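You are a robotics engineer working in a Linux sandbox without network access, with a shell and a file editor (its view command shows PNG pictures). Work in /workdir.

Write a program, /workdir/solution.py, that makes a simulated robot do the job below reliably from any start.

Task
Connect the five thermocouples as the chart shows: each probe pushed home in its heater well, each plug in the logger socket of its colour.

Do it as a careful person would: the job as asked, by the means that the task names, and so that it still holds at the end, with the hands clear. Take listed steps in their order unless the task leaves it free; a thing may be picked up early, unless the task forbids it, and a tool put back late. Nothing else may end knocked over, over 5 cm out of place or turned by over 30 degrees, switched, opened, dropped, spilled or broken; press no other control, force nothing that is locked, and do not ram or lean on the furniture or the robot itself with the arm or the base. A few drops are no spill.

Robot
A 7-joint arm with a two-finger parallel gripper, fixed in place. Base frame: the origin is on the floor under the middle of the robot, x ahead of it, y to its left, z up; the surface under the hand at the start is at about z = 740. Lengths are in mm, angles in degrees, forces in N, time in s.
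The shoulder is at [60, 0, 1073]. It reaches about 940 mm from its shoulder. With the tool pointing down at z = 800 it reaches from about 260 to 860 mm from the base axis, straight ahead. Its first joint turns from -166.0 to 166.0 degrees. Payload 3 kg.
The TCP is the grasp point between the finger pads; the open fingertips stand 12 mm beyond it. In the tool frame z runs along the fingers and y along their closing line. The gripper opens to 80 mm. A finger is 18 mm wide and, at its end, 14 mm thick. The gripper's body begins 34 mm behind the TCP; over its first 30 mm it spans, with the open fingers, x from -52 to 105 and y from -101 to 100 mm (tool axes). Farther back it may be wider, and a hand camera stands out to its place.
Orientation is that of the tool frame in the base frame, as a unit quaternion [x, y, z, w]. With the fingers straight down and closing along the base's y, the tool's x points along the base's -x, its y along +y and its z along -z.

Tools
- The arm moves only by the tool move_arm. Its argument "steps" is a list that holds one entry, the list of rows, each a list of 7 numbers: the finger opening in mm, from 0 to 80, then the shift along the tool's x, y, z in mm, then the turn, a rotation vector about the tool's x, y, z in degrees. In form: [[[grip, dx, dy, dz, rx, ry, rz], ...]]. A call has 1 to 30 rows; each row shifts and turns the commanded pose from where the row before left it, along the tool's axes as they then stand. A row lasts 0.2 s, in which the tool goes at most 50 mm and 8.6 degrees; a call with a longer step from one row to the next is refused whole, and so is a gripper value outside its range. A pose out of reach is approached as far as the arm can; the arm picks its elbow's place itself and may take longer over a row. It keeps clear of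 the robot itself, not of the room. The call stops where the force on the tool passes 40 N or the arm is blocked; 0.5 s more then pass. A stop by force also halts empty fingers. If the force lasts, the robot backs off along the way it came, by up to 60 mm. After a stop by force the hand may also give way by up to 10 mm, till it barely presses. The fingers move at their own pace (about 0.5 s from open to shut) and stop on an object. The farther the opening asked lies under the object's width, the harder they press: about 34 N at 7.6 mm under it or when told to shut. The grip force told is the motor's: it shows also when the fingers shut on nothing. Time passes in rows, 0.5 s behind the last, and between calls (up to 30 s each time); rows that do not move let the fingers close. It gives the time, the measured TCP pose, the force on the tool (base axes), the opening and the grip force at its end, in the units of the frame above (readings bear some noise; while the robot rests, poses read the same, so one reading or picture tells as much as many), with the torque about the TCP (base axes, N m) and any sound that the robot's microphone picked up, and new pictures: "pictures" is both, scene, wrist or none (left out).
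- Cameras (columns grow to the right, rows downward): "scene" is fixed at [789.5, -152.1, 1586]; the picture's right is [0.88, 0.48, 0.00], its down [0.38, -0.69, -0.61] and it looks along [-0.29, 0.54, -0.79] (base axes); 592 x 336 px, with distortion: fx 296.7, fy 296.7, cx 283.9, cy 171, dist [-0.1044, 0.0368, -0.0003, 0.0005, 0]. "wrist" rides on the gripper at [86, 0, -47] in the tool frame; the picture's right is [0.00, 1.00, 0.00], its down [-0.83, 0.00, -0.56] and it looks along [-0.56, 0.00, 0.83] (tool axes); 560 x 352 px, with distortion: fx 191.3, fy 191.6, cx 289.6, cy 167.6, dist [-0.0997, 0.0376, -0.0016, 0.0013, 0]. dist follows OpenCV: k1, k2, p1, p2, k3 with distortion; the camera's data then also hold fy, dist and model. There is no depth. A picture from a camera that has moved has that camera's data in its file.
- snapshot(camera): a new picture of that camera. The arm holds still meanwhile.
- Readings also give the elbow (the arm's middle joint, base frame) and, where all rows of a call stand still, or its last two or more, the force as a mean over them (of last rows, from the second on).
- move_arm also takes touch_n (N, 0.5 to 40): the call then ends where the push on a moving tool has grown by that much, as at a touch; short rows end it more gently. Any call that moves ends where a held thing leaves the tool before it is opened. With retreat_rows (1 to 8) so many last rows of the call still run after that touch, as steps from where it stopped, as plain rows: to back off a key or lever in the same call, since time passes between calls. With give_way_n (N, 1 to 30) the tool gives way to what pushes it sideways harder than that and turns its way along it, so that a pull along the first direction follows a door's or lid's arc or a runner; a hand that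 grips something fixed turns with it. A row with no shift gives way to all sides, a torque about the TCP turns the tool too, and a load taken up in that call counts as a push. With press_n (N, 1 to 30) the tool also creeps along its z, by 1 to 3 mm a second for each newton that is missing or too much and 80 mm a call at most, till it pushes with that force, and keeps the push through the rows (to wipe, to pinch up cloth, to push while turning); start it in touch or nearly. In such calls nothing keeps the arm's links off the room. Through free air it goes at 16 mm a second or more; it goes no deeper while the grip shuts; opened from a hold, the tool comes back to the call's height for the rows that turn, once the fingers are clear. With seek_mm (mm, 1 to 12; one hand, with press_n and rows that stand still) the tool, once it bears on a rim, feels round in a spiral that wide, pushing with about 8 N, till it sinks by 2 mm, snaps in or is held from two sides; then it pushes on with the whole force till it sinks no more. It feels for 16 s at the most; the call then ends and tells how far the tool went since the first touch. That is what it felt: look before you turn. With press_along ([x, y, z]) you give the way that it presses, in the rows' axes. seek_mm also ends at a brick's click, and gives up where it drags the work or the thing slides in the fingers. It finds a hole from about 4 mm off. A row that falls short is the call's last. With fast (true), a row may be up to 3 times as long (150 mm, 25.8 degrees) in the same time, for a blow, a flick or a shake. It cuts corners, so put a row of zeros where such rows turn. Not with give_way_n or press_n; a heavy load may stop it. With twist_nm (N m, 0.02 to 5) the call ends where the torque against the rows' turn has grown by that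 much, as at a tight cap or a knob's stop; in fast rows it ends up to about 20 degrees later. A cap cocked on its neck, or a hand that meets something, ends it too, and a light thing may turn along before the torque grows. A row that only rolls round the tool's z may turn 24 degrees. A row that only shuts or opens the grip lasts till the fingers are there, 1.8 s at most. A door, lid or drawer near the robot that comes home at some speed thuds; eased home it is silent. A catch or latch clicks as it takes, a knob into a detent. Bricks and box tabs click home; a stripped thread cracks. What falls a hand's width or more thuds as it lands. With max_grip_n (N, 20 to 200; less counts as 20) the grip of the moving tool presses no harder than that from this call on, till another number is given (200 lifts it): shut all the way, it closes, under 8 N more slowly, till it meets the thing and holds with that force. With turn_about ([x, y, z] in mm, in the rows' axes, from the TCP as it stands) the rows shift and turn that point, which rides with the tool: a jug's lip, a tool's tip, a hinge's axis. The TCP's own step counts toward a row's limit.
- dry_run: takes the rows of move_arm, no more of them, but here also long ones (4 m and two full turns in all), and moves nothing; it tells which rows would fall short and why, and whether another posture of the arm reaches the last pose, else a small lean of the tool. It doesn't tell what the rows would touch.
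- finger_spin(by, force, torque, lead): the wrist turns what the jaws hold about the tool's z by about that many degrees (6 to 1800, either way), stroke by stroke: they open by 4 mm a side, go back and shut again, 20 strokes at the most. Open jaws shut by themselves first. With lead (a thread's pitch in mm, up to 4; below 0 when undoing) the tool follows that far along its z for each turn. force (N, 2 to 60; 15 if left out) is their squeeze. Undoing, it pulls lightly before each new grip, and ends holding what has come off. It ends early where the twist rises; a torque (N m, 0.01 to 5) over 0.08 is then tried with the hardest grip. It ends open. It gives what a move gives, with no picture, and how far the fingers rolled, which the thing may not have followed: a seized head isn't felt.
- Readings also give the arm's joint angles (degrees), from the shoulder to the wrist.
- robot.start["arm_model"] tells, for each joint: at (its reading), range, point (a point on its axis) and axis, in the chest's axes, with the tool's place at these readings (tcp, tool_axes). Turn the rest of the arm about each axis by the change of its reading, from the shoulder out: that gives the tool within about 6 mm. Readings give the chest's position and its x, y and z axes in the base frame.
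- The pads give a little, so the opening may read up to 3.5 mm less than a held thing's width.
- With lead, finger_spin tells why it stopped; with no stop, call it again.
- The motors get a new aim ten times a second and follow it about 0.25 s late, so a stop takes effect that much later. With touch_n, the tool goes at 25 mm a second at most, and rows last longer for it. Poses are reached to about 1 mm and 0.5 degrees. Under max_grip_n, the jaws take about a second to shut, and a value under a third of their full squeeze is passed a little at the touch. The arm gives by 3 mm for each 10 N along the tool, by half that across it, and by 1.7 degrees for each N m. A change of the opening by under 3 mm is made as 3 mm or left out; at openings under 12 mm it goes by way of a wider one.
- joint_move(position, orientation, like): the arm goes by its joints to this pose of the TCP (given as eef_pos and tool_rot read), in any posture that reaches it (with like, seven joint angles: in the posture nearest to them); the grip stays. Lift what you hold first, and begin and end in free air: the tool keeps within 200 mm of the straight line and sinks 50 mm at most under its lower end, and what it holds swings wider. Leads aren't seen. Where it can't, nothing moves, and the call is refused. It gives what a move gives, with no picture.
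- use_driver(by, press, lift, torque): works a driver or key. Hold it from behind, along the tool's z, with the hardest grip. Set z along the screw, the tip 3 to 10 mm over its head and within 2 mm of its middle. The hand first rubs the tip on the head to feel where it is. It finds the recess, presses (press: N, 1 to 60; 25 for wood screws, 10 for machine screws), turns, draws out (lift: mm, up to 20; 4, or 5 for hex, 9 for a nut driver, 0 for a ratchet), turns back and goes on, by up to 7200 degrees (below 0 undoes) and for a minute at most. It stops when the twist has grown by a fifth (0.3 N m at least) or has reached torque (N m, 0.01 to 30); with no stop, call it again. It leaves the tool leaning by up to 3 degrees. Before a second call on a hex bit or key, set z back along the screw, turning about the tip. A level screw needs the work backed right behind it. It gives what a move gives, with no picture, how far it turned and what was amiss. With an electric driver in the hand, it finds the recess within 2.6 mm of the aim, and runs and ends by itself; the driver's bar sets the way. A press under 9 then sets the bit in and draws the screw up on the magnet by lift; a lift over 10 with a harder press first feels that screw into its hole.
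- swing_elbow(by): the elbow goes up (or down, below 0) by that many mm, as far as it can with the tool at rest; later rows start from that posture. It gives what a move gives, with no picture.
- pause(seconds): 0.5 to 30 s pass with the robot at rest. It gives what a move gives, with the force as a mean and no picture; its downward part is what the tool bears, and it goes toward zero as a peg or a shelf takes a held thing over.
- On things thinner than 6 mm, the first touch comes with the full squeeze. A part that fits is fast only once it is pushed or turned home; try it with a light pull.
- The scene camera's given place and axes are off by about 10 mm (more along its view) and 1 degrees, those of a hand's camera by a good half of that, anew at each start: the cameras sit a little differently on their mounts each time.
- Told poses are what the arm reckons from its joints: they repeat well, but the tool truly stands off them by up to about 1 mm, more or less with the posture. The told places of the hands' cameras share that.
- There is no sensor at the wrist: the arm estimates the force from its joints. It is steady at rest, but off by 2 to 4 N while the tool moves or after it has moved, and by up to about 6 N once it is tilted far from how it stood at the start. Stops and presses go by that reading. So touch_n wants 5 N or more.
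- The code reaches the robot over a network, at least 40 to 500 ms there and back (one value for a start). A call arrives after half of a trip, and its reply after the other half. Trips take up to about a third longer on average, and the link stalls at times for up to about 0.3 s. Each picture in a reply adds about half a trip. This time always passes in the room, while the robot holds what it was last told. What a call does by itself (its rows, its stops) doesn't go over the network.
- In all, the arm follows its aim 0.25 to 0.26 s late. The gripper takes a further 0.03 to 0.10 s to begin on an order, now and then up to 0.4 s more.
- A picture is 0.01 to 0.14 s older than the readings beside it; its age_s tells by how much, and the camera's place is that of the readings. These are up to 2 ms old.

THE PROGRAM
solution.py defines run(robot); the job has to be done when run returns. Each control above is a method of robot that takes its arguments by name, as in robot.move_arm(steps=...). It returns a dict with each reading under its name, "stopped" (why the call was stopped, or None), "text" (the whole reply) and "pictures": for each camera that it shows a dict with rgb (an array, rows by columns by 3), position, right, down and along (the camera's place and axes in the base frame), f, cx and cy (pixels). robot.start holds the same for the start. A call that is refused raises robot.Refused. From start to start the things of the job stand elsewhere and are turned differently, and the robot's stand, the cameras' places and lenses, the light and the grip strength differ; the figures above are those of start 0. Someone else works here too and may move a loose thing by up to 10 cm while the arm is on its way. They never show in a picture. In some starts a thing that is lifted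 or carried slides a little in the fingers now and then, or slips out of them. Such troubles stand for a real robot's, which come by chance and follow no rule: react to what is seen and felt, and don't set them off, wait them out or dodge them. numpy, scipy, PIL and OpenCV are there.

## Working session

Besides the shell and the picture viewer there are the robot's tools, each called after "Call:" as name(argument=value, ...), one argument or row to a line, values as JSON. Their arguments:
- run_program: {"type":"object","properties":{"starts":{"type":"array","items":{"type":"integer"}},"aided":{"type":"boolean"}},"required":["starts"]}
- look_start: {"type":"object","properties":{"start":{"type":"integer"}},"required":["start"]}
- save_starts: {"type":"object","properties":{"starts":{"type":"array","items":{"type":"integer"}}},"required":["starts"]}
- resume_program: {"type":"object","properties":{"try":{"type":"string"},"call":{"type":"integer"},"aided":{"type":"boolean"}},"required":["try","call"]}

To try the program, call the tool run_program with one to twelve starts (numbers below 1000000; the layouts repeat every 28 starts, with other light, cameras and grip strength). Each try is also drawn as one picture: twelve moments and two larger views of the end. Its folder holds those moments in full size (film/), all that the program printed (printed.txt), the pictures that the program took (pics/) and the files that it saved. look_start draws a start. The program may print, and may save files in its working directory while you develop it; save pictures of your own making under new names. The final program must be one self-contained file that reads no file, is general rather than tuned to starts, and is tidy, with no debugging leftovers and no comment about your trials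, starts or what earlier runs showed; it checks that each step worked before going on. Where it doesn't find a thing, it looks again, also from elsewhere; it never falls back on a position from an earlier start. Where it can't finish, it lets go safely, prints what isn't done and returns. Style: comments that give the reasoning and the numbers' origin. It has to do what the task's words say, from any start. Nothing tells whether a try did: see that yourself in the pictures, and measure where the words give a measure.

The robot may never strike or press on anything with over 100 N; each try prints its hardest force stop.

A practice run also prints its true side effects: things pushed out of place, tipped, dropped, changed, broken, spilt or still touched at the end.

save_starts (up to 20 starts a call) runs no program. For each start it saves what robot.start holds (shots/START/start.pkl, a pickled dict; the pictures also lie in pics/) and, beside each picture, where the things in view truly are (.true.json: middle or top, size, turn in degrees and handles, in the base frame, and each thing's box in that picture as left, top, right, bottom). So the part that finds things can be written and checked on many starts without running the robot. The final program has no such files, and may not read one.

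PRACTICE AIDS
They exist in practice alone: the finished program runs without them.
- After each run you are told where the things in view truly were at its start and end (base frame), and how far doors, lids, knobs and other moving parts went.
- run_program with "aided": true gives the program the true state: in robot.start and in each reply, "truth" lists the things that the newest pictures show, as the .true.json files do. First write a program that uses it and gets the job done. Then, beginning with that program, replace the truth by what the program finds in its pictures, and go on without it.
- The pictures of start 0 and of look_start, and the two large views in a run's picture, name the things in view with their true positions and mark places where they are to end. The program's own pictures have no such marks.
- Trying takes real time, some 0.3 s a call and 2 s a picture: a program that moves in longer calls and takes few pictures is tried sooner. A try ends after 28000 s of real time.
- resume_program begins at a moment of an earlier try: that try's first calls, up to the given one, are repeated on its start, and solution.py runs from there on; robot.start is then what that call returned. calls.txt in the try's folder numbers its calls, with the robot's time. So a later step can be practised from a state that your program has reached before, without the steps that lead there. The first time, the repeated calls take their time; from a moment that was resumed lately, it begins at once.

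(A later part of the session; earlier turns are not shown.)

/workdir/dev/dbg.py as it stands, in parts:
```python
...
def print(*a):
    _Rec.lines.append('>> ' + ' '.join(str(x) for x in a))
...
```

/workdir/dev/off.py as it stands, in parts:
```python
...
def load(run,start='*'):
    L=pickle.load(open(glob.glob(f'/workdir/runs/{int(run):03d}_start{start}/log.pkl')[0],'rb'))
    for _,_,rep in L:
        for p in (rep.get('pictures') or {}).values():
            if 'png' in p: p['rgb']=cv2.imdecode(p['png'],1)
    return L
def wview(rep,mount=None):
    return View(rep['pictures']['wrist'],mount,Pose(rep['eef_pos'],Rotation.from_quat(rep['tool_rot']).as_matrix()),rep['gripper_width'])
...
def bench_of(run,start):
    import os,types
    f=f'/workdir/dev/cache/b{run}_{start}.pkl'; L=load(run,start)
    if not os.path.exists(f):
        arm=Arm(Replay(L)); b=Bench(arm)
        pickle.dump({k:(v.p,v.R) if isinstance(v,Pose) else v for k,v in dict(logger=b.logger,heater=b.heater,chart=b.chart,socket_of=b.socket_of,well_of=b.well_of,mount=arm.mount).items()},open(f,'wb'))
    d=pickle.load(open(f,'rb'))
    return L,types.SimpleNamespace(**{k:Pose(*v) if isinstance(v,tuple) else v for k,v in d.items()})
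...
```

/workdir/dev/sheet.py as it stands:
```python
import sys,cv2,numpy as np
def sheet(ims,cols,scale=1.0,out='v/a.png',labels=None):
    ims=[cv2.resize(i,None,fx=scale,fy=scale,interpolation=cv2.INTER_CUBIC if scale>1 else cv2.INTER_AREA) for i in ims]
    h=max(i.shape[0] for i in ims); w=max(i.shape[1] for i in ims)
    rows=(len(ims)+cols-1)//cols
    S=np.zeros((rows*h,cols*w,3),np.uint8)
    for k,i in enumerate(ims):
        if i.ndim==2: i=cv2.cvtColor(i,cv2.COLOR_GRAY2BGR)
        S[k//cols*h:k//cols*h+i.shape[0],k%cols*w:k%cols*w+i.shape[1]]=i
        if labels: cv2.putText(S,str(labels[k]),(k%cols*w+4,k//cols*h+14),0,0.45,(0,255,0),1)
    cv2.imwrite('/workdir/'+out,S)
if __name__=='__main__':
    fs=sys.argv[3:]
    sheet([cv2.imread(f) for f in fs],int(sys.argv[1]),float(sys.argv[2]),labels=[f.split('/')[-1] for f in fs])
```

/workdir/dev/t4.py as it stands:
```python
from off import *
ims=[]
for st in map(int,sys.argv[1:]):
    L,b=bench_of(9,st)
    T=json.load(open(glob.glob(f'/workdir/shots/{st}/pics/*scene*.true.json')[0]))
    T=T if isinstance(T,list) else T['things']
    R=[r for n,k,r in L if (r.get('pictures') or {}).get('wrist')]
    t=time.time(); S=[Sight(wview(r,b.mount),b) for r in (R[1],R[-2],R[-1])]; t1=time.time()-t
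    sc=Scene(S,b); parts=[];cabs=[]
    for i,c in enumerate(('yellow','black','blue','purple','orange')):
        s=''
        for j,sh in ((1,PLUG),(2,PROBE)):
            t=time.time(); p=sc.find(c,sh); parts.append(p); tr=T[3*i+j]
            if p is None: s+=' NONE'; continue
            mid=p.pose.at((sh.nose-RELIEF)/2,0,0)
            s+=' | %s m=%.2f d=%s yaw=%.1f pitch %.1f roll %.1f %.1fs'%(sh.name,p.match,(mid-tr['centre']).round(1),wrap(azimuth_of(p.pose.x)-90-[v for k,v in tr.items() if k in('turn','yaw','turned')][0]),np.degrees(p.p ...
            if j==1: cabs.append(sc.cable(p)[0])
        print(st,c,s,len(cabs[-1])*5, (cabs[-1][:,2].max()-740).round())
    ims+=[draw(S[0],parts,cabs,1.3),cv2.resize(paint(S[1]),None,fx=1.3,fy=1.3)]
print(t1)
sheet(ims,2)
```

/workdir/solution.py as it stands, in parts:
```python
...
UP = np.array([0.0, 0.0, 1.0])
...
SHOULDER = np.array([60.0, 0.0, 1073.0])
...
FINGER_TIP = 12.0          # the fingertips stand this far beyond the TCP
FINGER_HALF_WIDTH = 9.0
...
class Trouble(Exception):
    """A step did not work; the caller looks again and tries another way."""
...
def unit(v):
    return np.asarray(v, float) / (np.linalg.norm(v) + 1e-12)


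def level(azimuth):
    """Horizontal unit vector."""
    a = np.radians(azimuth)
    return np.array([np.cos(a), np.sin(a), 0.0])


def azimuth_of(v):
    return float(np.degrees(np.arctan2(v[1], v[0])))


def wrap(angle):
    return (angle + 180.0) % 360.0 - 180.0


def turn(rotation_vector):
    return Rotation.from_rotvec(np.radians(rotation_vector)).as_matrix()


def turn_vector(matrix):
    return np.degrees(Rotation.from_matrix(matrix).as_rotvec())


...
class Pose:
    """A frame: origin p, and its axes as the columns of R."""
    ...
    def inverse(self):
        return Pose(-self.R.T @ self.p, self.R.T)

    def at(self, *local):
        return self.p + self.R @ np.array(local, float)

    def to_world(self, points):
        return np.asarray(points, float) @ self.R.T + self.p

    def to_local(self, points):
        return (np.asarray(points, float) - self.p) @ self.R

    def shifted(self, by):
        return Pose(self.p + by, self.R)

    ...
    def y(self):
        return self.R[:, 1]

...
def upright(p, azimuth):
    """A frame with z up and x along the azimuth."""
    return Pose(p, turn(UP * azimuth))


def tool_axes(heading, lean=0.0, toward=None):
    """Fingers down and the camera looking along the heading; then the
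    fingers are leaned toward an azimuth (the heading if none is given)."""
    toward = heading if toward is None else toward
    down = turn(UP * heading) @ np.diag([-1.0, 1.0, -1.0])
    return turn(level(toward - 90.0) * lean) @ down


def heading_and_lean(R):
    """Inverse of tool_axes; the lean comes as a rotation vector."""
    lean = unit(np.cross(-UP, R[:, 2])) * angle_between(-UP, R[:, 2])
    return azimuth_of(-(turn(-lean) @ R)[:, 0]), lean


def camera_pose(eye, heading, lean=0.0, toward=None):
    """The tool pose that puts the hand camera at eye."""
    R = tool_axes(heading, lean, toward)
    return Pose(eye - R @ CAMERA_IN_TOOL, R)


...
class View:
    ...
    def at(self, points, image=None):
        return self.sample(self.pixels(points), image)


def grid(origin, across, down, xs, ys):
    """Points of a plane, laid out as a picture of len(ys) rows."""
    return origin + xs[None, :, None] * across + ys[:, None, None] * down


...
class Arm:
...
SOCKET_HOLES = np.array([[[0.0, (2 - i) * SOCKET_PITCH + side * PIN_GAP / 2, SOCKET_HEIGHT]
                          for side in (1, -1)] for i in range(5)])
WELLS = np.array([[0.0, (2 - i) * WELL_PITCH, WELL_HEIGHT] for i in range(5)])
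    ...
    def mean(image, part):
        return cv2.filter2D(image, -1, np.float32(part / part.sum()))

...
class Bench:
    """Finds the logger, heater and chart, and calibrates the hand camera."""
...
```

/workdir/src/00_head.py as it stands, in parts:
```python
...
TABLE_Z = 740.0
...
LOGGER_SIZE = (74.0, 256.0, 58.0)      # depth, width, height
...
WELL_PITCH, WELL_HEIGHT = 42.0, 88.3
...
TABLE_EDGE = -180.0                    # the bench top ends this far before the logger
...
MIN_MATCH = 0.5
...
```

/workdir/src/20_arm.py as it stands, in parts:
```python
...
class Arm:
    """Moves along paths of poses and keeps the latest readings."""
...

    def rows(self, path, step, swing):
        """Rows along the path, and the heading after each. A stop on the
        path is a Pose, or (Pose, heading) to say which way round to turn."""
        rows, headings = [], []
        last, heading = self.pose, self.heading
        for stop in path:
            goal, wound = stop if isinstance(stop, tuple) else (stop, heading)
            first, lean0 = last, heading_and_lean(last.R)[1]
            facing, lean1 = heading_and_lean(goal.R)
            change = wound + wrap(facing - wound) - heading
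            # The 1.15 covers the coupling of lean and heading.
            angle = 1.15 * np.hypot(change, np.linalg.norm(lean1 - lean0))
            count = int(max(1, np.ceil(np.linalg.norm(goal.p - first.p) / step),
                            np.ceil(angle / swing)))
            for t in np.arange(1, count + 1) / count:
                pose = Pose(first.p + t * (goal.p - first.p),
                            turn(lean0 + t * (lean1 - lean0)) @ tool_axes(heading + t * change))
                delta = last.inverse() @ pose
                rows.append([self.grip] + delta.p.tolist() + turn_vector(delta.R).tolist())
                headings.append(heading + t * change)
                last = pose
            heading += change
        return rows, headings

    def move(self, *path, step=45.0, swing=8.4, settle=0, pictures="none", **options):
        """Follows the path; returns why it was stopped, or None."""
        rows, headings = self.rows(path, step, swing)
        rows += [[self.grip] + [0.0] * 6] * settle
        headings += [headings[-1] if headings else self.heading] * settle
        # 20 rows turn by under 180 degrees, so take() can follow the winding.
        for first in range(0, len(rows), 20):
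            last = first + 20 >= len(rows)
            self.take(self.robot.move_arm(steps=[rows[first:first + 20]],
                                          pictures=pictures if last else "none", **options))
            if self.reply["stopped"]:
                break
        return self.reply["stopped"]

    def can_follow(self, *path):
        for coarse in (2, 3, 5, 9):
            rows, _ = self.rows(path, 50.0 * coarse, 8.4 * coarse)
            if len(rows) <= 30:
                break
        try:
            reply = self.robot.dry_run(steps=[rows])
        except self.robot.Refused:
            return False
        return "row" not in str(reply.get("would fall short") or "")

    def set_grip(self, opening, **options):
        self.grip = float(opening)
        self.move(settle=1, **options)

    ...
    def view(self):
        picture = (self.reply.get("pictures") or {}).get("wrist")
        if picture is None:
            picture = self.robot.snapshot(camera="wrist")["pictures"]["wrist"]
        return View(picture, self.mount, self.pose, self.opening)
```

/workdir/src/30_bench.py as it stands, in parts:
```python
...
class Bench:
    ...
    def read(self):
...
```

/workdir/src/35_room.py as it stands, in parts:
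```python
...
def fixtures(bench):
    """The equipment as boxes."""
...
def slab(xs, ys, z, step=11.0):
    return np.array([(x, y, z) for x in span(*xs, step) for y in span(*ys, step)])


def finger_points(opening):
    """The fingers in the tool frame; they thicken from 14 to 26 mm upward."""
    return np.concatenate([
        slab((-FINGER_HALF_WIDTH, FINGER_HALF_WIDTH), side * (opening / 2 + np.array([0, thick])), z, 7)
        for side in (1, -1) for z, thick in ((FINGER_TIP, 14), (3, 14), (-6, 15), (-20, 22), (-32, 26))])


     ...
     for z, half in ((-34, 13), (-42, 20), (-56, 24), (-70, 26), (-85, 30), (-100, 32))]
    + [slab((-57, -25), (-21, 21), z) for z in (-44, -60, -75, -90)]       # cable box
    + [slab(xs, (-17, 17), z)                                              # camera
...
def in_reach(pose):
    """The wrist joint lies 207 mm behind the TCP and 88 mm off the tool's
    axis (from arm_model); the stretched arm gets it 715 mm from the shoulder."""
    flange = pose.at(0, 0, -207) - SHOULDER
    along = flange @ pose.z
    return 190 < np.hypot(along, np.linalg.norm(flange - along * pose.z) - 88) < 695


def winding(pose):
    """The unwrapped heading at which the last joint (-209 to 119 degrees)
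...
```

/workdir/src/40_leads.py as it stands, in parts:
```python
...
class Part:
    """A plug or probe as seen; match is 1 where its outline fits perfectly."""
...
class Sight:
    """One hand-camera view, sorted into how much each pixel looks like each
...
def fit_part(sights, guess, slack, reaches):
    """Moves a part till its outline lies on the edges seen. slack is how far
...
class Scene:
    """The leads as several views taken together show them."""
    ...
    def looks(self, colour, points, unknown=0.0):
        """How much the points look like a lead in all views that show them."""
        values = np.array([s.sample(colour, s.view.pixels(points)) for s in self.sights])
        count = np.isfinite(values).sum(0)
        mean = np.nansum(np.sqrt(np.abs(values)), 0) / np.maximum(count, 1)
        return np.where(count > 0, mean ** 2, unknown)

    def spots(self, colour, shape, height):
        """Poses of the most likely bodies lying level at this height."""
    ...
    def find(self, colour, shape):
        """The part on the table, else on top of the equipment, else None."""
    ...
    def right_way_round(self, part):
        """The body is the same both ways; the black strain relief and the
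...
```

View /workdir/v/a.png

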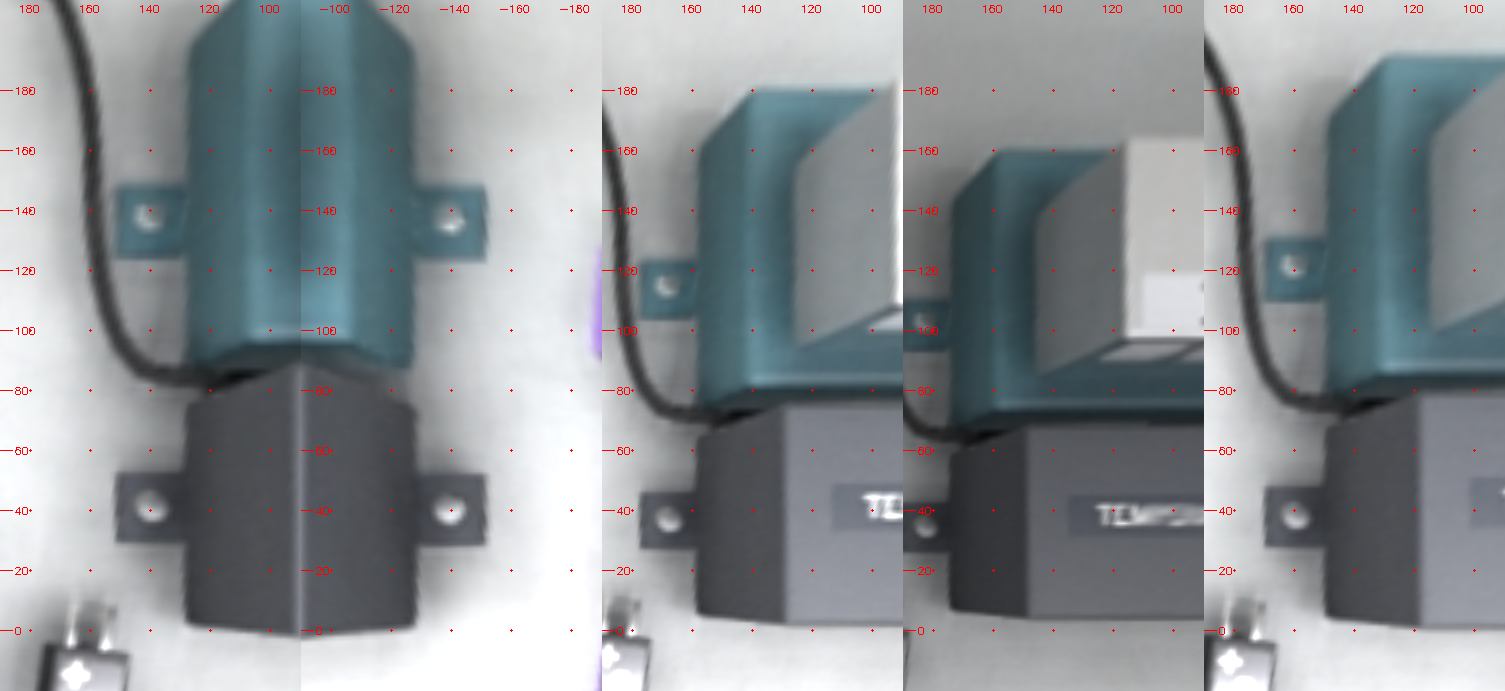

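```bash
cd /workdir && cat > dev/ed.py <<'E'
def ed(path,*pairs):
    import glob
    p=glob.glob('/workdir/src/'+path+'*')[0] if not path.startswith('/') else path
    s=open(p).read()
    for a,b in zip(pairs[::2],pairs[1::2]):
        assert s.count(a)==1,(s.count(a),a)
        s=s.replace(a,b)
    open(p,'w').write(s)
E
cd dev && python3 - <<'E'
from ed import ed
ed('00','(74.0, 256.0, 58.0)','(77.0, 256.0, 58.0)')
ed('35','(25, -149, 0), (49, 149, 5)','(28, -152, 0), (54, 152, 5)','(-57, -139, 0), (55, 139, 41)','(-58, -129, 0), (51, 129, 42)','(-14, -159, 0), (12, 159, 5)','(-13, -152, 0), (13, 152, 5)','(-39, -114, 0), (31, 114, WELL_HEIGHT)','(-39, -116, 0), (33, 116, WELL_HEIGHT)')
ed('40','''np.clip((strength - 0.08) / 0.4, 0, 1)''','''np.clip((strength - 0.07) / (SATURATIONS[name] - 0.07), 0, 1)''',
'''        # The leads' plastic has a saturation of 0.5 or more; black has a third
        # of the top's brightness, and shadows keep over three quarters of it.
''','''        # Black has a third of the top's brightness; shadows keep over three quarters.
''',
'''    part.match = float(contrast.sum() / max(len(contrast), 24))
''','''    # An outline that is mostly hidden proves little.
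    part.match = float(contrast.sum() / max(len(contrast), 32 * min(len(sights), 3)))
''',
'''        for floor in (0.0, LOGGER_SIZE[2], WELL_HEIGHT, 20.0, 41.0):
            slack = (9, 9, 6, 12 if shape is PLUG else 0.01, 12 if floor else 4, 20)
            fits = [fit_part(self.sights, Part(colour, shape, pose), slack, (4, 3, 2, 1.5))
                    for pose in self.spots(colour, shape, floor + shape.half[2])]
            part = max(fits, key=lambda fit: fit.match, default=None)
            if part is not None and part.match > MIN_MATCH:
                return self.right_way_round(part)
        return None
''','''        def fit(shape, pose):
            slack = (9, 9, 6, 2 if shape is PLUG else 0.01, 12 if floor else 2, 20)
            return fit_part(self.sights, Part(colour, shape, pose), slack, (4, 3, 2, 1.5))

        other = PROBE if shape is PLUG else PLUG
        for floor in (0.0, LOGGER_SIZE[2], WELL_HEIGHT, 20.0, 41.0):
            fits = [fit(shape, pose) for pose in self.spots(colour, shape, floor + shape.half[2])]
            for part in sorted(fits, key=lambda part: -part.match):
                if (part.match > MIN_MATCH and part.pose.p[2] > TABLE_Z + 2
                        and part.match > fit(other, part.pose).match):
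                    return self.right_way_round(part)
        return None
''',
'''        """How much the points look like a lead in all views that show them."""''','''        """How much the points look like a lead in all views that show them.
        One view tells no depth, so above the table it takes two."""''',
'''        return np.where(count > 0, mean ** 2, unknown)''','''        return np.where(count > (points[..., 2] > TABLE_Z + 9), mean ** 2, unknown)''')
ed('00','''COLOURS = (''','''SATURATIONS = {"yellow": 0.55, "orange": 0.55, "blue": 0.48, "purple": 0.36}
COLOURS = (''')
E
python3 t4.py 0 5 7 1 6| cut -c1-175
```

```text
0 yellow  | plug m=0.88 d=[0.4 2.1 1. ] yaw=-0.8 pitch -1.0 roll 0.3 0.3s | probe m=0.90 d=[ 0.4  1.6 -0.9] yaw=-0.2 pitch 0.1 roll -0.0 0.3s 375 7.0
0 black  | plug m=0.80 d=[-0.6  2.2 -1.2] yaw=0.6 pitch 0.1 roll -0.4 0.3s | probe m=0.89 d=[-1.   1.4 -1.9] yaw=0.2 pitch 0.2 roll -0.0 0.3s 195 5.0
0 blue  | plug m=0.87 d=[-1.1  1.8  0.9] yaw=0.4 pitch -0.2 roll -0.3 0.3s | probe m=0.91 d=[-1.3  1.4 -0.2] yaw=0.5 pitch -0.7 roll -0.0 0.3s 195 7.0
0 purple  | plug m=0.59 d=[-0.9  1.6  1.2] yaw=0.6 pitch -1.1 roll 0.2 0.3s | probe m=0.91 d=[-1.1  1.2 -0.8] yaw=-0.0 pitch -0.6 roll 0.0 0.3s 35 8.0
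0 orange  | plug m=0.89 d=[-1.3  1.3  1. ] yaw=-0.5 pitch 0.4 roll 0.0 0.3s | probe m=0.93 d=[-1.4  2.  -0.5] yaw=-0.2 pitch -0.0 roll -0.0 0.3s 155 8.0
5 yellow  | plug m=0.87 d=[ 0.2 -0.5  1.4] yaw=-0.7 pitch -0.5 roll -0.0 0.3s | probe m=0.90 d=[ 0.2 -0.9 -0.9] yaw=-0.6 pitch -0.5 roll 0.0 0.3s 375 8.0
5 black  | plug m=0.56 d=[  2.5 -11.9  -1. ] yaw=-89.7 pitch 0.0 roll 0.2 0.3s | probe m=0.92 d=[ 0.1 -0.5 -1.4] yaw=-0.4 pitch -0.2 roll 0.0 0.3s 75 5.0
5 blue  | plug m=0.85 d=[-0.2 -0.6  1.4] yaw=0.7 pitch -0.2 roll -0.5 0.3s | probe m=0.90 d=[-1.3 -0.7 -0.1] yaw=0.8 pitch -0.7 roll -0.0 0.3s 180 7.0
5 purple  | plug m=0.83 d=[ 0.3 -0.7  1.4] yaw=-0.2 pitch -0.3 roll 0.8 0.3s | probe m=0.92 d=[-0.7 -1.5 -1.1] yaw=0.0 pitch -0.1 roll 0.0 0.3s 140 8.0
5 orange  | plug m=0.90 d=[-0.5 -0.7  1.4] yaw=0.7 pitch 0.5 roll 0.9 0.3s | probe m=0.91 d=[-0.8 -1.   0. ] yaw=0.4 pitch 0.1 roll 0.0 0.3s 140 7.0
7 yellow  | plug m=0.86 d=[-0.1 -1.8  0.9] yaw=-0.0 pitch -0.4 roll 1.4 0.3s | probe m=0.89 d=[-0.1 -2.3 -1.2] yaw=-0.2 pitch -0.6 roll 0.0 0.4s 375 7.0
7 black  | plug m=0.79 d=[-0.5 -0.8 -0.9] yaw=-0.4 pitch -0.0 roll -0.6 0.4s | probe m=0.89 d=[-0.7 -1.4 -2.2] yaw=-0.3 pitch -0.3 roll 0.0 0.3s 375 5.0
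7 blue  | plug m=0.80 d=[-0.2 -0.8  1.6] yaw=1.5 pitch -1.5 roll -0.2 0.4s | probe m=0.88 d=[-0.6 -1.1 -0.7] yaw=0.7 pitch -2.2 roll 0.1 0.4s 375 8.0
7 purple  | plug m=0.83 d=[-0.4 -1.8  1. ] yaw=0.7 pitch -0.2 roll 1.5 0.3s | probe m=0.86 d=[-0.7 -2.  -0.9] yaw=-0.3 pitch -0.3 roll -0.0 0.3s 115 8.0
7 orange  | plug m=0.87 d=[-1.2 -2.   2.1] yaw=-0.3 pitch -0.3 roll 0.8 0.4s | probe m=0.90 d=[-0.1 -1.5  0. ] yaw=-0.1 pitch -0.9 roll -0.0 0.3s 375 8.0
1 yellow  | plug m=0.80 d=[ 0.2 -0.1  1.3] yaw=0.2 pitch -0.2 roll -0.2 0.3s | probe m=0.89 d=[-0.5 -0.9 -0.8] yaw=0.2 pitch -0.1 roll -0.0 0.4s 150 7.0
1 black  NONE | probe m=0.85 d=[ 0.  -0.4 -1.4] yaw=-0.1 pitch -0.6 roll 0.0 0.4s 150 7.0
1 blue  | plug m=0.82 d=[-0.2  0.3  1.2] yaw=0.6 pitch -0.4 roll -0.0 0.4s | probe m=0.88 d=[-0.1 -1.   0.5] yaw=0.2 pitch -1.0 roll -0.0 0.3s 210 7.0
1 purple  | plug m=0.81 d=[0.1 0.2 0.7] yaw=0.6 pitch -0.7 roll 1.0 0.3s | probe m=0.89 d=[-0.4 -0.2 -1. ] yaw=-0.3 pitch -0.7 roll 0.0 0.3s 375 7.0
1 orange  | plug m=0.87 d=[-0.6 -0.6  2.1] yaw=0.8 pitch -0.8 roll 0.3 0.3s | probe m=0.88 d=[-0.6 -1.1  0.6] yaw=0.9 pitch -1.2 roll -0.0 0.3s 375 9.0
6 yellow  | plug m=0.88 d=[ 0.1 -0.2  1.5] yaw=-0.7 pitch -0.7 roll -0.6 0.3s | probe m=0.90 d=[ 1.5  0.8 -0.6] yaw=-0.3 pitch -1.5 roll 0.1 0.3s 375 8.0
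6 black  | plug m=0.72 d=[ 0.1 -0.2 -0.4] yaw=1.0 pitch -0.1 roll -0.2 0.3s | probe m=0.84 d=[-0.4  0.2 -1.2] yaw=0.5 pitch -0.3 roll -0.0 0.3s 155 6.0
6 blue  | plug m=0.84 d=[0.  0.2 2.2] yaw=2.1 pitch -0.9 roll -0.3 0.3s | probe m=0.90 d=[ 0.2 -0.   0.4] yaw=1.9 pitch -1.6 roll 0.1 0.3s 375 9.0
6 purple  | plug m=0.87 d=[-0.2  0.4  1.1] yaw=0.9 pitch -0.3 roll 1.4 0.3s | probe m=0.91 d=[ 0.  -0.5 -0.5] yaw=0.2 pitch -0.0 roll 0.0 0.3s 375 7.0
6 orange  | plug m=0.85 d=[0.5 0.6 2. ] yaw=1.0 pitch -0.5 roll 0.8 0.3s | probe m=0.90 d=[1.  0.9 0.4] yaw=0.5 pitch -0.8 roll -0.0 0.3s 375 8.0
0.3579370975494385
```

```bash
cd /workdir && cat > src/50_plan.py <<'E'
# ---------------------------------------------------------------- planning

HOVER = 55.0          # the last look is taken from this far above a grasp
PROBE_LEAN = 45.0


class Grasp:
    def __init__(self, pose, opening):
        self.pose, self.opening = pose, opening

    def raised(self, by):
        return self.pose.shifted(UP * by), winding(self.pose)


def fingertips_at(point, axes, height):
    """The tool pose whose lowest fingertip edge is at this height over point."""
    drop = FINGER_TIP * abs(axes[2, 2]) + FINGER_HALF_WIDTH * abs(axes[2, 0])
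    ahead = axes[:, 2] * [1, 1, 0] * FINGER_TIP / 2
    return Pose(point * [1, 1, 0] - ahead + UP * (height + drop), axes)


def underside(part):
    """Height of what a part lies on; pictures give it to about 2.5 mm."""
    height = part.pose.p[2] - part.shape.half[2]
    for floor in TABLE_Z + np.array([0.0, LOGGER_SIZE[2], WELL_HEIGHT]):
        if abs(height - floor) < 2.5:
            return floor
    return max(height, TABLE_Z)


def working_grasps(part):
    """Grasps from which a part can go straight into its seat, best first.

    A plug is taken across its width with the camera behind it. A probe has to
    be tipped upright, and the hand fits neither flat on the table nor flat
    over the logger: so it leans half of the way when it takes the probe, and
    the other half at the well. The camera is then on the tip's side."""
    azimuth, floor = azimuth_of(part.pose.x), underside(part)
    if part.shape is PLUG:
        # At 5 mm up the fingers pass over cables that lie beside the plug.
        for lean, gap, opening in itertools.product((0, 20), (1.5, 5.0), (39, 33)):
            yield Grasp(fingertips_at(part.pose.at(-1, 0, 0), tool_axes(azimuth, lean), floor + gap), opening)
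    else:
        for skew, opening in itertools.product((0, 8, -8), (28, 22)):
            axes = tool_axes(azimuth + skew + 180, PROBE_LEAN, azimuth + skew)
            yield Grasp(fingertips_at(part.pose.p, axes, floor + 0.8), opening + abs(skew) / 4)


def moving_grasps(part):
    """Grasps that are good enough to put a part somewhere else."""
    outward = azimuth_of(part.pose.p - SHOULDER)
    for gap, skew, lean, back in itertools.product((1.0, 4.0), (0, 15, -15, 30, -30), (0, 25), (0, 180)):
        heading = azimuth_of(part.pose.x) + skew + back
        toward = heading if abs(wrap(heading - outward)) < 90 else heading + 180
        yield Grasp(fingertips_at(part.pose.p, tool_axes(heading, lean, toward), underside(part) + gap),
                    2 * part.shape.half[1] + 10 + abs(skew) / 2.2)


def towed(chain, pulls):
    """Where a chain of points ends up when its first point is drawn by each
    of the pulls: every link trails after the one before it."""
    links = np.linalg.norm(np.diff(chain, axis=0), axis=1)
    points, history = np.repeat(chain[None], len(pulls), 0), []
    for _ in range(40):
        points[:, 0] += pulls / 40
        for k, length in enumerate(links):
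            behind = points[:, k + 1] - points[:, k]
            stretch = np.maximum(np.linalg.norm(behind, axis=1, keepdims=True) / length, 1)
            points[:, k + 1] = points[:, k] + behind / stretch
        history.append(points[:, -1].copy())
    return points, np.stack(history, 1)


class Room:
    """What the hand has to keep clear of, and the plans that follow from it."""

    def __init__(self, bench):
        self.bench = bench
        self.fixed = list(fixtures(bench).values())
        self.loose, self.seated = {}, {}       # Parts by (colour, shape)

    def seat(self, colour, shape):
        """The part as it sits when it is home."""
        if shape is PLUG:
            logger, middle = self.bench.logger, SOCKET_HOLES[self.bench.socket_of[colour]].mean(0)
            pose = Pose(logger.to_world(middle) - logger.x * shape.half[0], logger.R)
        else:
            heater, well = self.bench.heater, WELLS[self.bench.well_of[colour]]
            pose = Pose(heater.to_world(well) + UP * shape.half[0], heater.R @ turn([0, 90, 0]))
        return Part(colour, shape, pose)

    def solids(self, but=None):
        parts = {**self.loose, **self.seated}
        return self.fixed + [part.box() for key, part in parts.items()
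                             if but is None or key != (but.colour, but.shape)]

    def fits(self, pose, opening, solids, margin=6.0, finger_margin=1.0, load=()):
        body = pose.to_world(HAND_POINTS)
        fingers = pose.to_world(np.concatenate([finger_points(opening), np.reshape(load, (-1, 3))]))
        return body[:, 2].min() > TABLE_Z + 5 and all(
            box.distance(pose.p) > 300 or (box.distance(fingers).min() > finger_margin
                                           and box.distance(body).min() > margin) for box in solids)

    def allows(self, grasp, solids, spare=0.0):
        return (in_reach(grasp.pose) and winding(grasp.pose) is not None
                and self.fits(grasp.pose, grasp.opening, solids, 6 + spare, 1 + spare / 2))

    def uncluttered(self, grasp, scene, colour, half_width):
        """True if the fingers would catch nothing besides what they go for."""
        pose = grasp.pose
        tips = pose.to_world([[-FINGER_HALF_WIDTH, 0, FINGER_TIP], [FINGER_HALF_WIDTH, 0, FINGER_TIP]])
        lowest = tips[:, 2].min()
        middle = tips[tips[:, 2] < lowest + 4].mean(0)
        along = unit(np.cross(pose.y, UP))
        ys = span(-grasp.opening / 2 - 14, grasp.opening / 2 + 14, 1.5)
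        floor = grid(middle * [1, 1, 0] + UP * max(lowest - 3, TABLE_Z + CABLE_RADIUS),
                     pose.y, along, ys, span(-11, 11, 1.5))
        others = [name for name in COLOURS if name != colour]
        checks = [(name, floor[:, abs(ys) < half_width - 2.5] + UP * 13) for name in others if name != "black"]
        if not 3.9 < lowest - TABLE_Z < 9:
            # A part's own shadow and side reach some 4 mm beyond it.
            checks += [(name, floor[:, abs(ys) > half_width + (4.5 if name in (colour, "black") else 0)])
                       for name in COLOURS]
        return all((scene.looks(name, points) > 0.33).sum() < 4 for name, points in checks if points.size)

    def grasps(self, choices, part, scene):
        solids = self.solids(part)
        return (grasp for grasp in choices(part) if self.allows(grasp, solids)
                and self.uncluttered(grasp, scene, part.colour, part.shape.half[1]))

    def handy(self, part, solids):
        """True if a part left here can be taken even if it settles a bit off."""
        place = self.bench.logger.to_local(part.pose.p)
        nose = self.bench.logger.to_local(part.pose.at(part.shape.half[0] + part.shape.nose, 0, 0))
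        return place[0] > TABLE_EDGE + 55 and nose[0] > TABLE_EDGE and all(
            self.allows(next(working_grasps(Part(part.colour, part.shape, part.pose @ upright(np.zeros(3), yaw)))),
                        solids, 10) for yaw in (0, 12, -12))

    def resting_places(self, part, scene):
        """Free places to lay a part where it is handy, the nearest first."""
        logger, solids = self.bench.logger, self.solids(part)
        key = (part.colour, PROBE if part.shape is PLUG else PLUG)
        anchor = (self.seated.get(key) or self.loose.get(key) or part).tail
        top = grid(logger.at(0, 0, CABLE_RADIUS), logger.x, logger.y,
                   span(TABLE_EDGE, 260, 2.5), span(-560, 560, 2.5))
        busy = np.any([scene.looks(name, top) > 0.33 for name in COLOURS if name != part.colour], 0)
        clutter = cKDTree(np.r_[top[busy], [SHOULDER]])
        places = grid(logger.at(0, 0, part.shape.half[2]), logger.x, logger.y,
                      span(-120, 160, 20), span(-440, 440, 20)).reshape(-1, 3)
        choices = []
        for change in span(-180, 165, 15):
            way = level(azimuth_of(part.pose.x) + change)
            reach = np.linalg.norm(places - 60 * way - anchor, axis=1)
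            gap = np.min([clutter.query(places + k * way)[0] for k in (-15, 0, 15)]
                         + [box.distance(places + k * way) for box in solids for k in (-25, 0, 40)], 0)
            # In mm of carrying: a degree of turning counts 1, a mm too near other things 10.
            cost = np.linalg.norm(places - part.pose.p, axis=1) + abs(change) + 10 * np.maximum(38 - gap, 0)
            choices += [(cost[i], i, change) for i in np.flatnonzero((gap > 16) & (reach < CABLE_LENGTH - 90))]
        for _, i, change in sorted(choices):
            laid = Part(part.colour, part.shape, upright(places[i], azimuth_of(part.pose.x) + change))
            if self.handy(laid, solids):
                yield laid, change

    def pinches(self, colour, cable, seen, scene):
        """(index, grasp) for points of a traced cable, from its start on."""
        solids = self.solids()
        for i in range(3, len(cable) - 2, 2):
            point, along = cable[i], cable[i + 2] - cable[i - 2]
            if seen[i - 1:i + 2].min() < 0.25 or self.bench.logger.to_local(point)[0] < TABLE_EDGE + 8:
                continue
            for skew, back in itertools.product((0, 25, -25), (180, 0)):
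                axes = tool_axes(azimuth_of(along) + back + skew)
                grasp = Grasp(fingertips_at(point, axes, max(TABLE_Z, point[2] - 9)), 15 + abs(skew) / 3)
                if self.allows(grasp, solids) and self.uncluttered(grasp, scene, colour, 2 + abs(skew) / 5):
                    yield i, grasp
                    break

    def tows(self, part, scene):
        """(grasp, pull) that draw a part by its cable to where it is handy."""
        cable, seen = scene.cable(part)
        solids, logger = self.solids(part), self.bench.logger
        pulls = np.array([length * level(azimuth_of(logger.x) + way)
                          for length in span(40, 240, 20) for way in span(15, 360, 15)])
        for i, grasp in self.pinches(part.colour, cable, seen, scene):
            chain = np.r_[cable[i::-1], [part.pose.p]] * [1, 1, 0] + UP * (TABLE_Z + part.shape.half[2])
            ends, tracks = towed(chain, pulls)
            gap = np.min([box.distance(tracks).min(1) for box in self.fixed], 0)
            for pull, end, free in zip(pulls, ends, gap > min(part.shape.half[1], gap.max() - 1)):
                laid = Part(part.colour, part.shape, upright(end[-1], azimuth_of(end[-1] - end[-2])))
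                if (free and np.linalg.norm(end[-1] - chain[-1]) > 25 and self.handy(laid, solids)
                        and all(self.allows(Grasp(grasp.pose.shifted(UP * 6 + t * pull), 4), solids)
                                for t in span(0, 1, 0.125))):
                    yield grasp, pull
                    break

    def route(self, arm, goal, held=None, via=()):
        """A path to goal = (pose, heading): up, across and down, as low as
        clears everything. The hand turns upright, so that the ends of its
        body cannot dip under a cable."""
        pose, heading = goal
        solids = self.solids(held)
        load = () if held is None else held.pose.to_world(
            np.r_[held.shape.corners, [[held.shape.half[0] + held.shape.nose, 0, 0]]])
        places = np.array([arm.pose.p, *via, pose.p]) * [1, 1, 0]
        covered = np.cumsum(np.r_[0, np.linalg.norm(np.diff(places, axis=0), axis=1) + 1e-3])
        headings = arm.heading + (heading - arm.heading) * covered / covered[-1]
        axes = [tool_axes(h) for h in headings]
        if abs(heading - arm.heading) < 25:
            axes[0], axes[-1] = arm.pose.R, pose.R
        lowest = max(arm.pose.p[2], pose.p[2])
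        for height in span(lowest, max(lowest, TABLE_Z + 340), 15):
            path = [(Pose(p + UP * height, R), h) for p, R, h in zip(places, axes, headings)]
            if held is not None:
                # Rising at a slant keeps the cable slack.
                slant = min(0.7 * (height - arm.pose.p[2]), covered[1] / 2)
                path[0] = (path[0][0].shifted(slant * unit(places[1] - places[0])), headings[0])
            path.append(goal)
            if all(self.fits(p, arm.opening, solids, *((14, 14) if p.p[2] > height - 1 else (4, 1)), load)
                   for p, _ in arm.poses(path, 20, 10)):
                return path
        raise Trouble("there is no free way for the hand")


E
cat > src/60_job.py <<'E'
# ---------------------------------------------------------------- the job

class Job:
    def __init__(self, arm):
        self.arm = arm
        self.bench = Bench(arm)
        self.room = Room(self.bench)

    # -- looking

    def travel(self, goal, held=None, via=(), **options):
        if self.arm.move(*self.room.route(self.arm, goal, held, via), **options):
            raise Trouble("the hand was stopped on its way: " + str(self.arm.reply["stopped"]))

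    def sight(self, holding=False):
        return Sight(self.arm.view(), self.bench, holding)

    def survey(self, centre):
        """Three views of a place, none from straight above it, where the
        ceiling light glares on the plugs. Notes the loose parts they show."""
        logger, sights = self.bench.logger, []
        side, heading = np.sign(logger.to_local(centre)[1] + 1e-6), azimuth_of(logger.x)
        self.arm.grip = 80.0
        for back, out, height in ((190, 0, 310), (90, 70, 250), (110, -50, 250)):
            pose = camera_pose(centre * [1, 1, 0] + logger.R @ [-back, side * out, TABLE_Z + height], heading)
            outward = unit((pose.p - SHOULDER) * [1, 1, 0])
            distance = (pose.p - SHOULDER) @ outward
            pose = pose.shifted(outward * (np.clip(distance, 330, 740) - distance))
            self.travel((pose, winding(pose)), settle=2, pictures="wrist")
            sights.append(self.sight())
        scene = Scene(sights, self.bench)
        for key in itertools.product(COLOURS, (PLUG, PROBE)):
            if key not in self.room.seated:
                part, known = scene.find(*key), self.room.loose.get(key)
                if part is not None and np.linalg.norm(part.pose.p - centre) < 330:
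                    self.room.loose[key] = part
                elif known is not None and np.linalg.norm(known.pose.p - centre) < 200:
                    del self.room.loose[key]
        return scene

    def locate(self, colour, shape):
        """Looks where the part was last seen, then all round the logger."""
        key, logger = (colour, shape), self.bench.logger
        places = [logger.at(u, v, 0) for u, v in ((0, 0), (60, 280), (60, -280), (150, 440), (150, -440))]
        for _ in range(8):
            known = self.room.loose.get(key)
            if known is None and not places:
                break
            centre = known.pose.p if known else places.pop(0)
            scene = self.survey(centre)
            part = self.room.loose.get(key)
            if part is not None and np.linalg.norm(part.pose.p - centre) < 130:
                return part, scene
        raise Trouble("it is nowhere to be seen")

    # -- taking and leaving

    def reachable(self, grasps):
        """The first of the grasps that the arm can really get to, or None."""
        for grasp in itertools.islice(grasps, 8):
            if self.arm.can_follow(*self.room.route(self.arm, grasp.raised(HOVER)), grasp.pose):
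                return grasp
        return None

    def lower(self, pose, feel=False):
        """Down to a grasp, the last of the way gently. To feel for the table
        it aims 5 mm lower: the arm gives 3 mm before it senses 10 N."""
        stopped = self.arm.move(pose.shifted(UP * 16), step=15)
        if not stopped:
            stopped = self.arm.move(pose.shifted(-UP * 5 * feel), step=2.5, touch_n=9)
        if stopped:
            short = self.arm.pose.p[2] - pose.p[2]
            self.arm.move(self.arm.pose.shifted(UP * 0.6))
            if short > 4.5:
                raise Trouble("the fingers came down on something")

    def take(self, part, grasp):
        """Picks a part up; returns it with its pose in the tool frame."""
        self.arm.grip = grasp.opening
        self.travel(grasp.raised(HOVER), settle=2, pictures="wrist")
        # It may have been moved since the survey, so it is measured afresh.
        now = fit_part([self.sight()], part, (6, 6, 0.3, 0.01, 0.3, 10), (9, 6, 3, 2))
        shift = now.pose.p - part.pose.p
        skew = wrap(azimuth_of(now.pose.x) - azimuth_of(part.pose.x))
        print("hover", round(now.match, 2), shift.round(1), round(skew, 1))
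        if now.match < 0.4 or np.linalg.norm(shift) > 5 or abs(skew) > 8:
            raise Trouble("it is no longer where it was seen")
        pose = Pose(grasp.pose.p + shift * [1, 1, 0], turn(UP * skew) @ grasp.pose.R)
        self.lower(pose)
        self.arm.set_grip(0)
        lying = self.arm.pose.inverse() @ now.pose
        # The closing pads centre the part and square it up.
        along = unit(lying.x * [1, 0, 1])
        across = np.array([0, 1.0 if part.shape is PROBE else np.sign(lying.y[1]), 0])
        held = Part(part.colour, part.shape,
                    Pose(lying.p * [1, 0, 1], np.stack([along, across, np.cross(along, across)], 1)))
        self.check_grip(held)
        return held

    def check_grip(self, held):
        # The pads give by up to 3.5 mm.
        if not -4 < self.arm.opening - 2 * held.shape.half[1] < 1.5:
            raise Trouble(f"the fingers are {self.arm.opening:.1f} mm apart")

    def measure(self, held):
        """How a part sits in the fingers now."""
        self.check_grip(held)
        now = fit_part([self.sight(True)], held, (5, 0.5, 3, 0.01, 4, 3), (16, 10, 6, 3, 2, 2))
        d = held.pose.inverse() @ now.pose
        print("held", round(now.match, 2), d.p.round(1), turn_vector(d.R).round(1))
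        return held

    # -- making a part handy

    def shift(self, part, scene):
        """Lays a part down where it is handy; False if it cannot be taken."""
        grasps = list(itertools.islice(self.room.grasps(moving_grasps, part, scene), 6))
        solids = self.room.solids(part)
        for laid, change in itertools.islice(self.room.resting_places(part, scene), 25 if grasps else 0):
            for grasp in grasps:
                # The part squares up to the fingers, so their skew counts as turned already.
                skew = wrap(2 * (winding(grasp.pose) - azimuth_of(part.pose.x))) / 2
                spin = turn(UP * (change - skew))
                offset = grasp.pose.p - part.pose.p * [1, 1, 0] - UP * (underside(part) - TABLE_Z - 1)
                put = Grasp(Pose(laid.pose.p * [1, 1, 0] + spin @ offset, spin @ grasp.pose.R), grasp.opening)
                if (self.room.allows(put, solids) and abs(winding(put.pose) - winding(grasp.pose)) < 185
                        and self.reachable([grasp])):
                    print("shift", self.bench.logger.to_local(laid.pose.p).round(), change)
                    held = self.take(part, grasp)
                    self.arm.move(self.arm.pose.shifted(UP * 30), step=10)
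                    self.travel(put.raised(30), held, step=20)
                    self.lower(put.pose)
                    self.let_go(put.opening)
                    return True
        return False

    def tow(self, part, scene):
        """Draws a part out by its cable; False if that cannot be done."""
        for grasp, pull in itertools.islice(self.room.tows(part, scene), 6):
            if self.reachable([grasp]):
                print("tow", self.bench.logger.to_local(grasp.pose.p).round(), (pull @ self.bench.logger.R).round())
                self.arm.grip = grasp.opening
                self.travel(grasp.raised(HOVER), settle=2, pictures="wrist")
                self.lower(grasp.pose, feel=True)
                self.arm.set_grip(0)
                if not 0.5 < self.arm.opening < 5:
                    raise Trouble("the fingers missed the cable")
                start = self.arm.pose.shifted(UP * 6)
                self.arm.move(start, start.shifted(pull), step=5, touch_n=12)
                self.let_go(grasp.opening)
                return True
        return False

    def let_go(self, opening):
        self.arm.set_grip(opening)
        self.arm.move(self.arm.pose.shifted(-self.arm.pose.z * HOVER), step=12, settle=2, pictures="both")

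    # -- seating

    def depth(self, held, seat):
        """How far the held part still is from home."""
        return float((seat.pose.p - (self.arm.pose @ held.pose).p) @ seat.pose.x)

    def carry(self, held, seat):
        arm, logger = self.arm, self.bench.logger
        if arm.move(arm.pose.shifted(UP * HOVER), step=12, settle=2, pictures="both"):
            raise Trouble("it did not come up freely")
        held = self.measure(held)
        home = seat.pose @ held.pose.inverse()
        before = home.shifted(-seat.pose.x * (held.shape.nose + 20))
        via = ()
        if held.shape is PLUG:
            # Round the logger's corner, so that the cable stays on the table.
            u, v, _ = logger.to_local(arm.pose.p)
            via = [logger.at(min(u, -70), np.clip(v, -190, 190), 0)]
        else:
            before = before.shifted(-logger.x * 50)
        self.travel((before, winding(before)), held, via, step=20, settle=2, pictures="both")
        return self.measure(held)

    def insert(self, held, seat):
        arm, way, nose = self.arm, seat.pose.x, held.shape.nose
        home = seat.pose @ held.pose.inverse()
        arm.move(home.shifted(-way * (nose + 14)), step=10)
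        arm.move(home.shifted(-way * (nose + 4)), step=4, settle=2, pictures="both")
        self.measure(held)
        arm.heard = ""
        arm.move(home.shifted(-way * (nose + 3)), home.shifted(-way * (nose - 9)), step=1.2, touch_n=9)
        print("entered", round(nose - self.depth(held, seat), 1), (arm.force @ seat.pose.R).round(1))
        if nose - self.depth(held, seat) < 4:
            arm.move(settle=5, press_n=10, seek_mm=5, press_along=(way @ arm.pose.R).tolist())
            print("sought", round(nose - self.depth(held, seat), 1), arm.reply["text"][:300])
        arm.move(arm.pose.shifted(way * (self.depth(held, seat) + 8)), step=1.2, touch_n=26, pictures="both")
        print("pushed", round(self.depth(held, seat), 1), (arm.force @ seat.pose.R).round(1), arm.heard)
        self.measure(held)
        self.let_go(2 * held.shape.half[1] + 9)

    def connect(self, colour, shape):
        seat = self.room.seat(colour, shape)
        for _ in range(4):
            part, scene = self.locate(colour, shape)
            print(colour, shape.name, self.bench.logger.to_local(part.pose.p).round(),
                  round(wrap(azimuth_of(part.pose.x) - azimuth_of(self.bench.logger.x))), round(part.match, 2))
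            grasp = self.reachable(self.room.grasps(working_grasps, part, scene))
            if grasp is not None:
                self.insert(self.carry(self.take(part, grasp), seat), seat)
                self.room.seated[colour, shape] = seat
                del self.room.loose[colour, shape]
                return
            if not (shape is PROBE and self.shift(part, scene) or self.tow(part, scene)):
                raise Trouble("there is no way to take it")
        raise Trouble("it could not be made handy")

    def run(self):
        logger = self.bench.logger
        for side in (1, -1):
            self.survey(logger.at(60, side * 280, 0))
        for colour in sorted(COLOURS, key=lambda c: abs(logger.to_local(self.room.loose[c, PROBE].pose.p)[1])):
            for shape in (PLUG, PROBE):
                self.connect(colour, shape)
        self.survey(logger.at(60, 0, 0))


def run(robot):
    Job(Arm(robot)).run()
E
cd dev && python3 - <<'E'
from ed import ed
s=open('/workdir/src/20_arm.py').read()
a=s.index('    def rows('); b=s.index('    def move(')
s=s[:a]+'''    def poses(self, path, step, swing):
        """(pose, heading) along a path, at most step mm and swing degrees apart.
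        A stop is a Pose, or (Pose, heading) to say which way round to turn."""
        first, heading = self.pose, self.heading
        for stop in path:
            goal, wound = stop if isinstance(stop, tuple) else (stop, heading)
            (_, lean0), (facing, lean1) = heading_and_lean(first.R), heading_and_lean(goal.R)
            change = wound + wrap(facing - wound) - heading
            # The 1.15 covers the coupling of lean and heading.
            angle = 1.15 * np.hypot(change, np.linalg.norm(lean1 - lean0))
            count = int(np.ceil(max(np.linalg.norm(goal.p - first.p) / step, angle / swing) - 1e-6))
            for t in np.arange(1, count + 1) / max(count, 1):
                yield (Pose(first.p + t * (goal.p - first.p),
                            turn(lean0 + t * (lean1 - lean0)) @ tool_axes(heading + t * change)),
                       heading + t * change)
            first, heading = goal, heading + change

    def rows(self, path, step, swing):
        poses = [self.pose] + [pose for pose, _ in self.poses(path, step, swing)]
        steps = [a.inverse() @ b for a, b in zip(poses, poses[1:])]
        return [[float(self.grip)] + s.p.tolist() + turn_vector(s.R).tolist() for s in steps]

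'''+s[b:]
open('/workdir/src/20_arm.py','w').write(s)
ed('20','''        rows, headings = self.rows(path, step, swing)
        rows += [[self.grip] + [0.0] * 6] * settle
        headings += [headings[-1] if headings else self.heading] * settle
''','''        rows = self.rows(path, step, swing)
        rows += [[float(self.grip)] + [0.0] * 6] * max(settle, not rows)
''','rows, _ = self.rows(path, 50.0 * coarse','rows = self.rows(path, 50.0 * coarse')
ed('35','slab((-57, -25)','slab((-54, -25)')
E
cd .. && cat > dev/build.sh <<'E'
#!/bin/sh
cd /workdir && cat src/*.py $@ dev/dbg.py > solution.py && python3 -m py_compile solution.py && rm -rf __pycache__
E
chmod +x dev/build.sh && dev/build.sh && cat > dev/t6.py <<'E'
from off import *
for st in map(int,sys.argv[1:]):
    L,b=bench_of(9,st)
    R=[r for n,k,r in L if (r.get('pictures') or {}).get('wrist')]
    sc=Scene([Sight(wview(r,b.mount),b) for r in (R[1],R[-2],R[-1])],b); room=Room(b)
    for k in itertools.product(COLOURS,(PLUG,PROBE)):
        p=sc.find(*k)
        if p: room.loose[k]=p
    for k,p in room.loose.items():
        t=time.time(); s=''
        g=next(room.grasps(working_grasps,p,sc),None)
        if g: s='direct %.0f h=%.1f'%(g.opening,g.pose.p[2]-740)
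        else:
            s='allowed' if any(room.allows(g,room.solids(p)) for g in working_grasps(p)) else ''
            g=next(room.grasps(moving_grasps,p,sc),None)
            if g and k[1] is PROBE:
                l,ch=next(room.resting_places(p,sc)); s+=' shift %s %s'%(b.logger.to_local(l.pose.p).round(),ch)
            else:
                g,pull=next(room.tows(p,sc),(None,None))
                s+=' NONE' if g is None else ' tow %s %s'%(b.logger.to_local(g.pose.p).round(),(pull@b.logger.R).round())
        print(st,k[0],k[1].name,b.logger.to_local(p.pose.p).round(),round(azimuth_of(p.pose.x)-45),s,'%.1fs'%(time.time()-t))
E
cd dev; python3 t6.py 6 7
```

```text
6 black plug [  0. 189.   6.] 17  tow [-48. 175.  12.] [-77.  21.   0.] 0.3s
6 black probe [-18. 229.   6.] 16 direct 28 h=15.6 0.0s
6 yellow plug [ 204. -265.    8.] -14 direct 39 h=15.9 0.0s
6 yellow probe [ 190. -307.    7.] -13 direct 22 h=15.6 0.0s
6 orange plug [159. 214.   8.] -16  tow [112. 228.  12.] [-57.  57.   0.] 0.3s
6 orange probe [167. 257.   8.] -16 direct 22 h=15.6 0.0s
6 blue plug [178. 375.   8.] -6 direct 39 h=19.4 0.0s
6 blue probe [178. 419.   8.] -6 allowed shift [100. 440.   7.] 0.0 0.2s
6 purple plug [  53. -180.    7.] 12  tow [   4. -190.   12.] [-69. -40.   0.] 0.3s
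6 purple probe [  55. -224.    6.] 11  tow [ -38. -243.   12.] [-50. -87.   0.] 0.3s
7 black plug [ 79. 184.   5.] -8  tow [ -0. 194.  12.] [-26.  97.   0.] 0.3s
7 black probe [ 78. 228.   5.] -5  tow [ 33. 232.  12.] [-69.  40.   0.] 0.3s
7 yellow plug [  50. -313.    7.] -13 direct 39 h=17.0 0.0s
7 yellow probe [  36. -355.    6.] -15 allowed shift [  20. -400.    7.] -30.0 0.2s
7 orange plug [ 66. 285.   8.] 12 direct 39 h=13.5 0.0s
7 orange probe [ 48. 324.   7.] 19 allowed shift [-40. 320.   7.] 0.0 0.2s
7 blue plug [229. 294.   8.] 4 direct 39 h=13.5 0.0s
7 blue probe [222. 337.   7.] 3 direct 22 h=15.6 0.0s
7 purple plug [ -10. -195.    7.] 29 direct 39 h=13.5 0.0s
7 purple probe [  10. -235.    6.] 30 direct 28 h=15.6 0.0s
```

```bash
cd /workdir/dev && python3 - <<'E'
from ed import ed
ed('50','''    """Height of what a part lies on; pictures give it to about 2.5 mm."""''','''    """Height of what a part lies on, not counting a cable or two under it."""''','abs(height - floor) < 2.5','abs(height - floor) < 8',
'for box in self.fixed], 0)\n            for pull','for box in solids], 0)\n            for pull')
E
./build.sh
```

```text
(no output)
```

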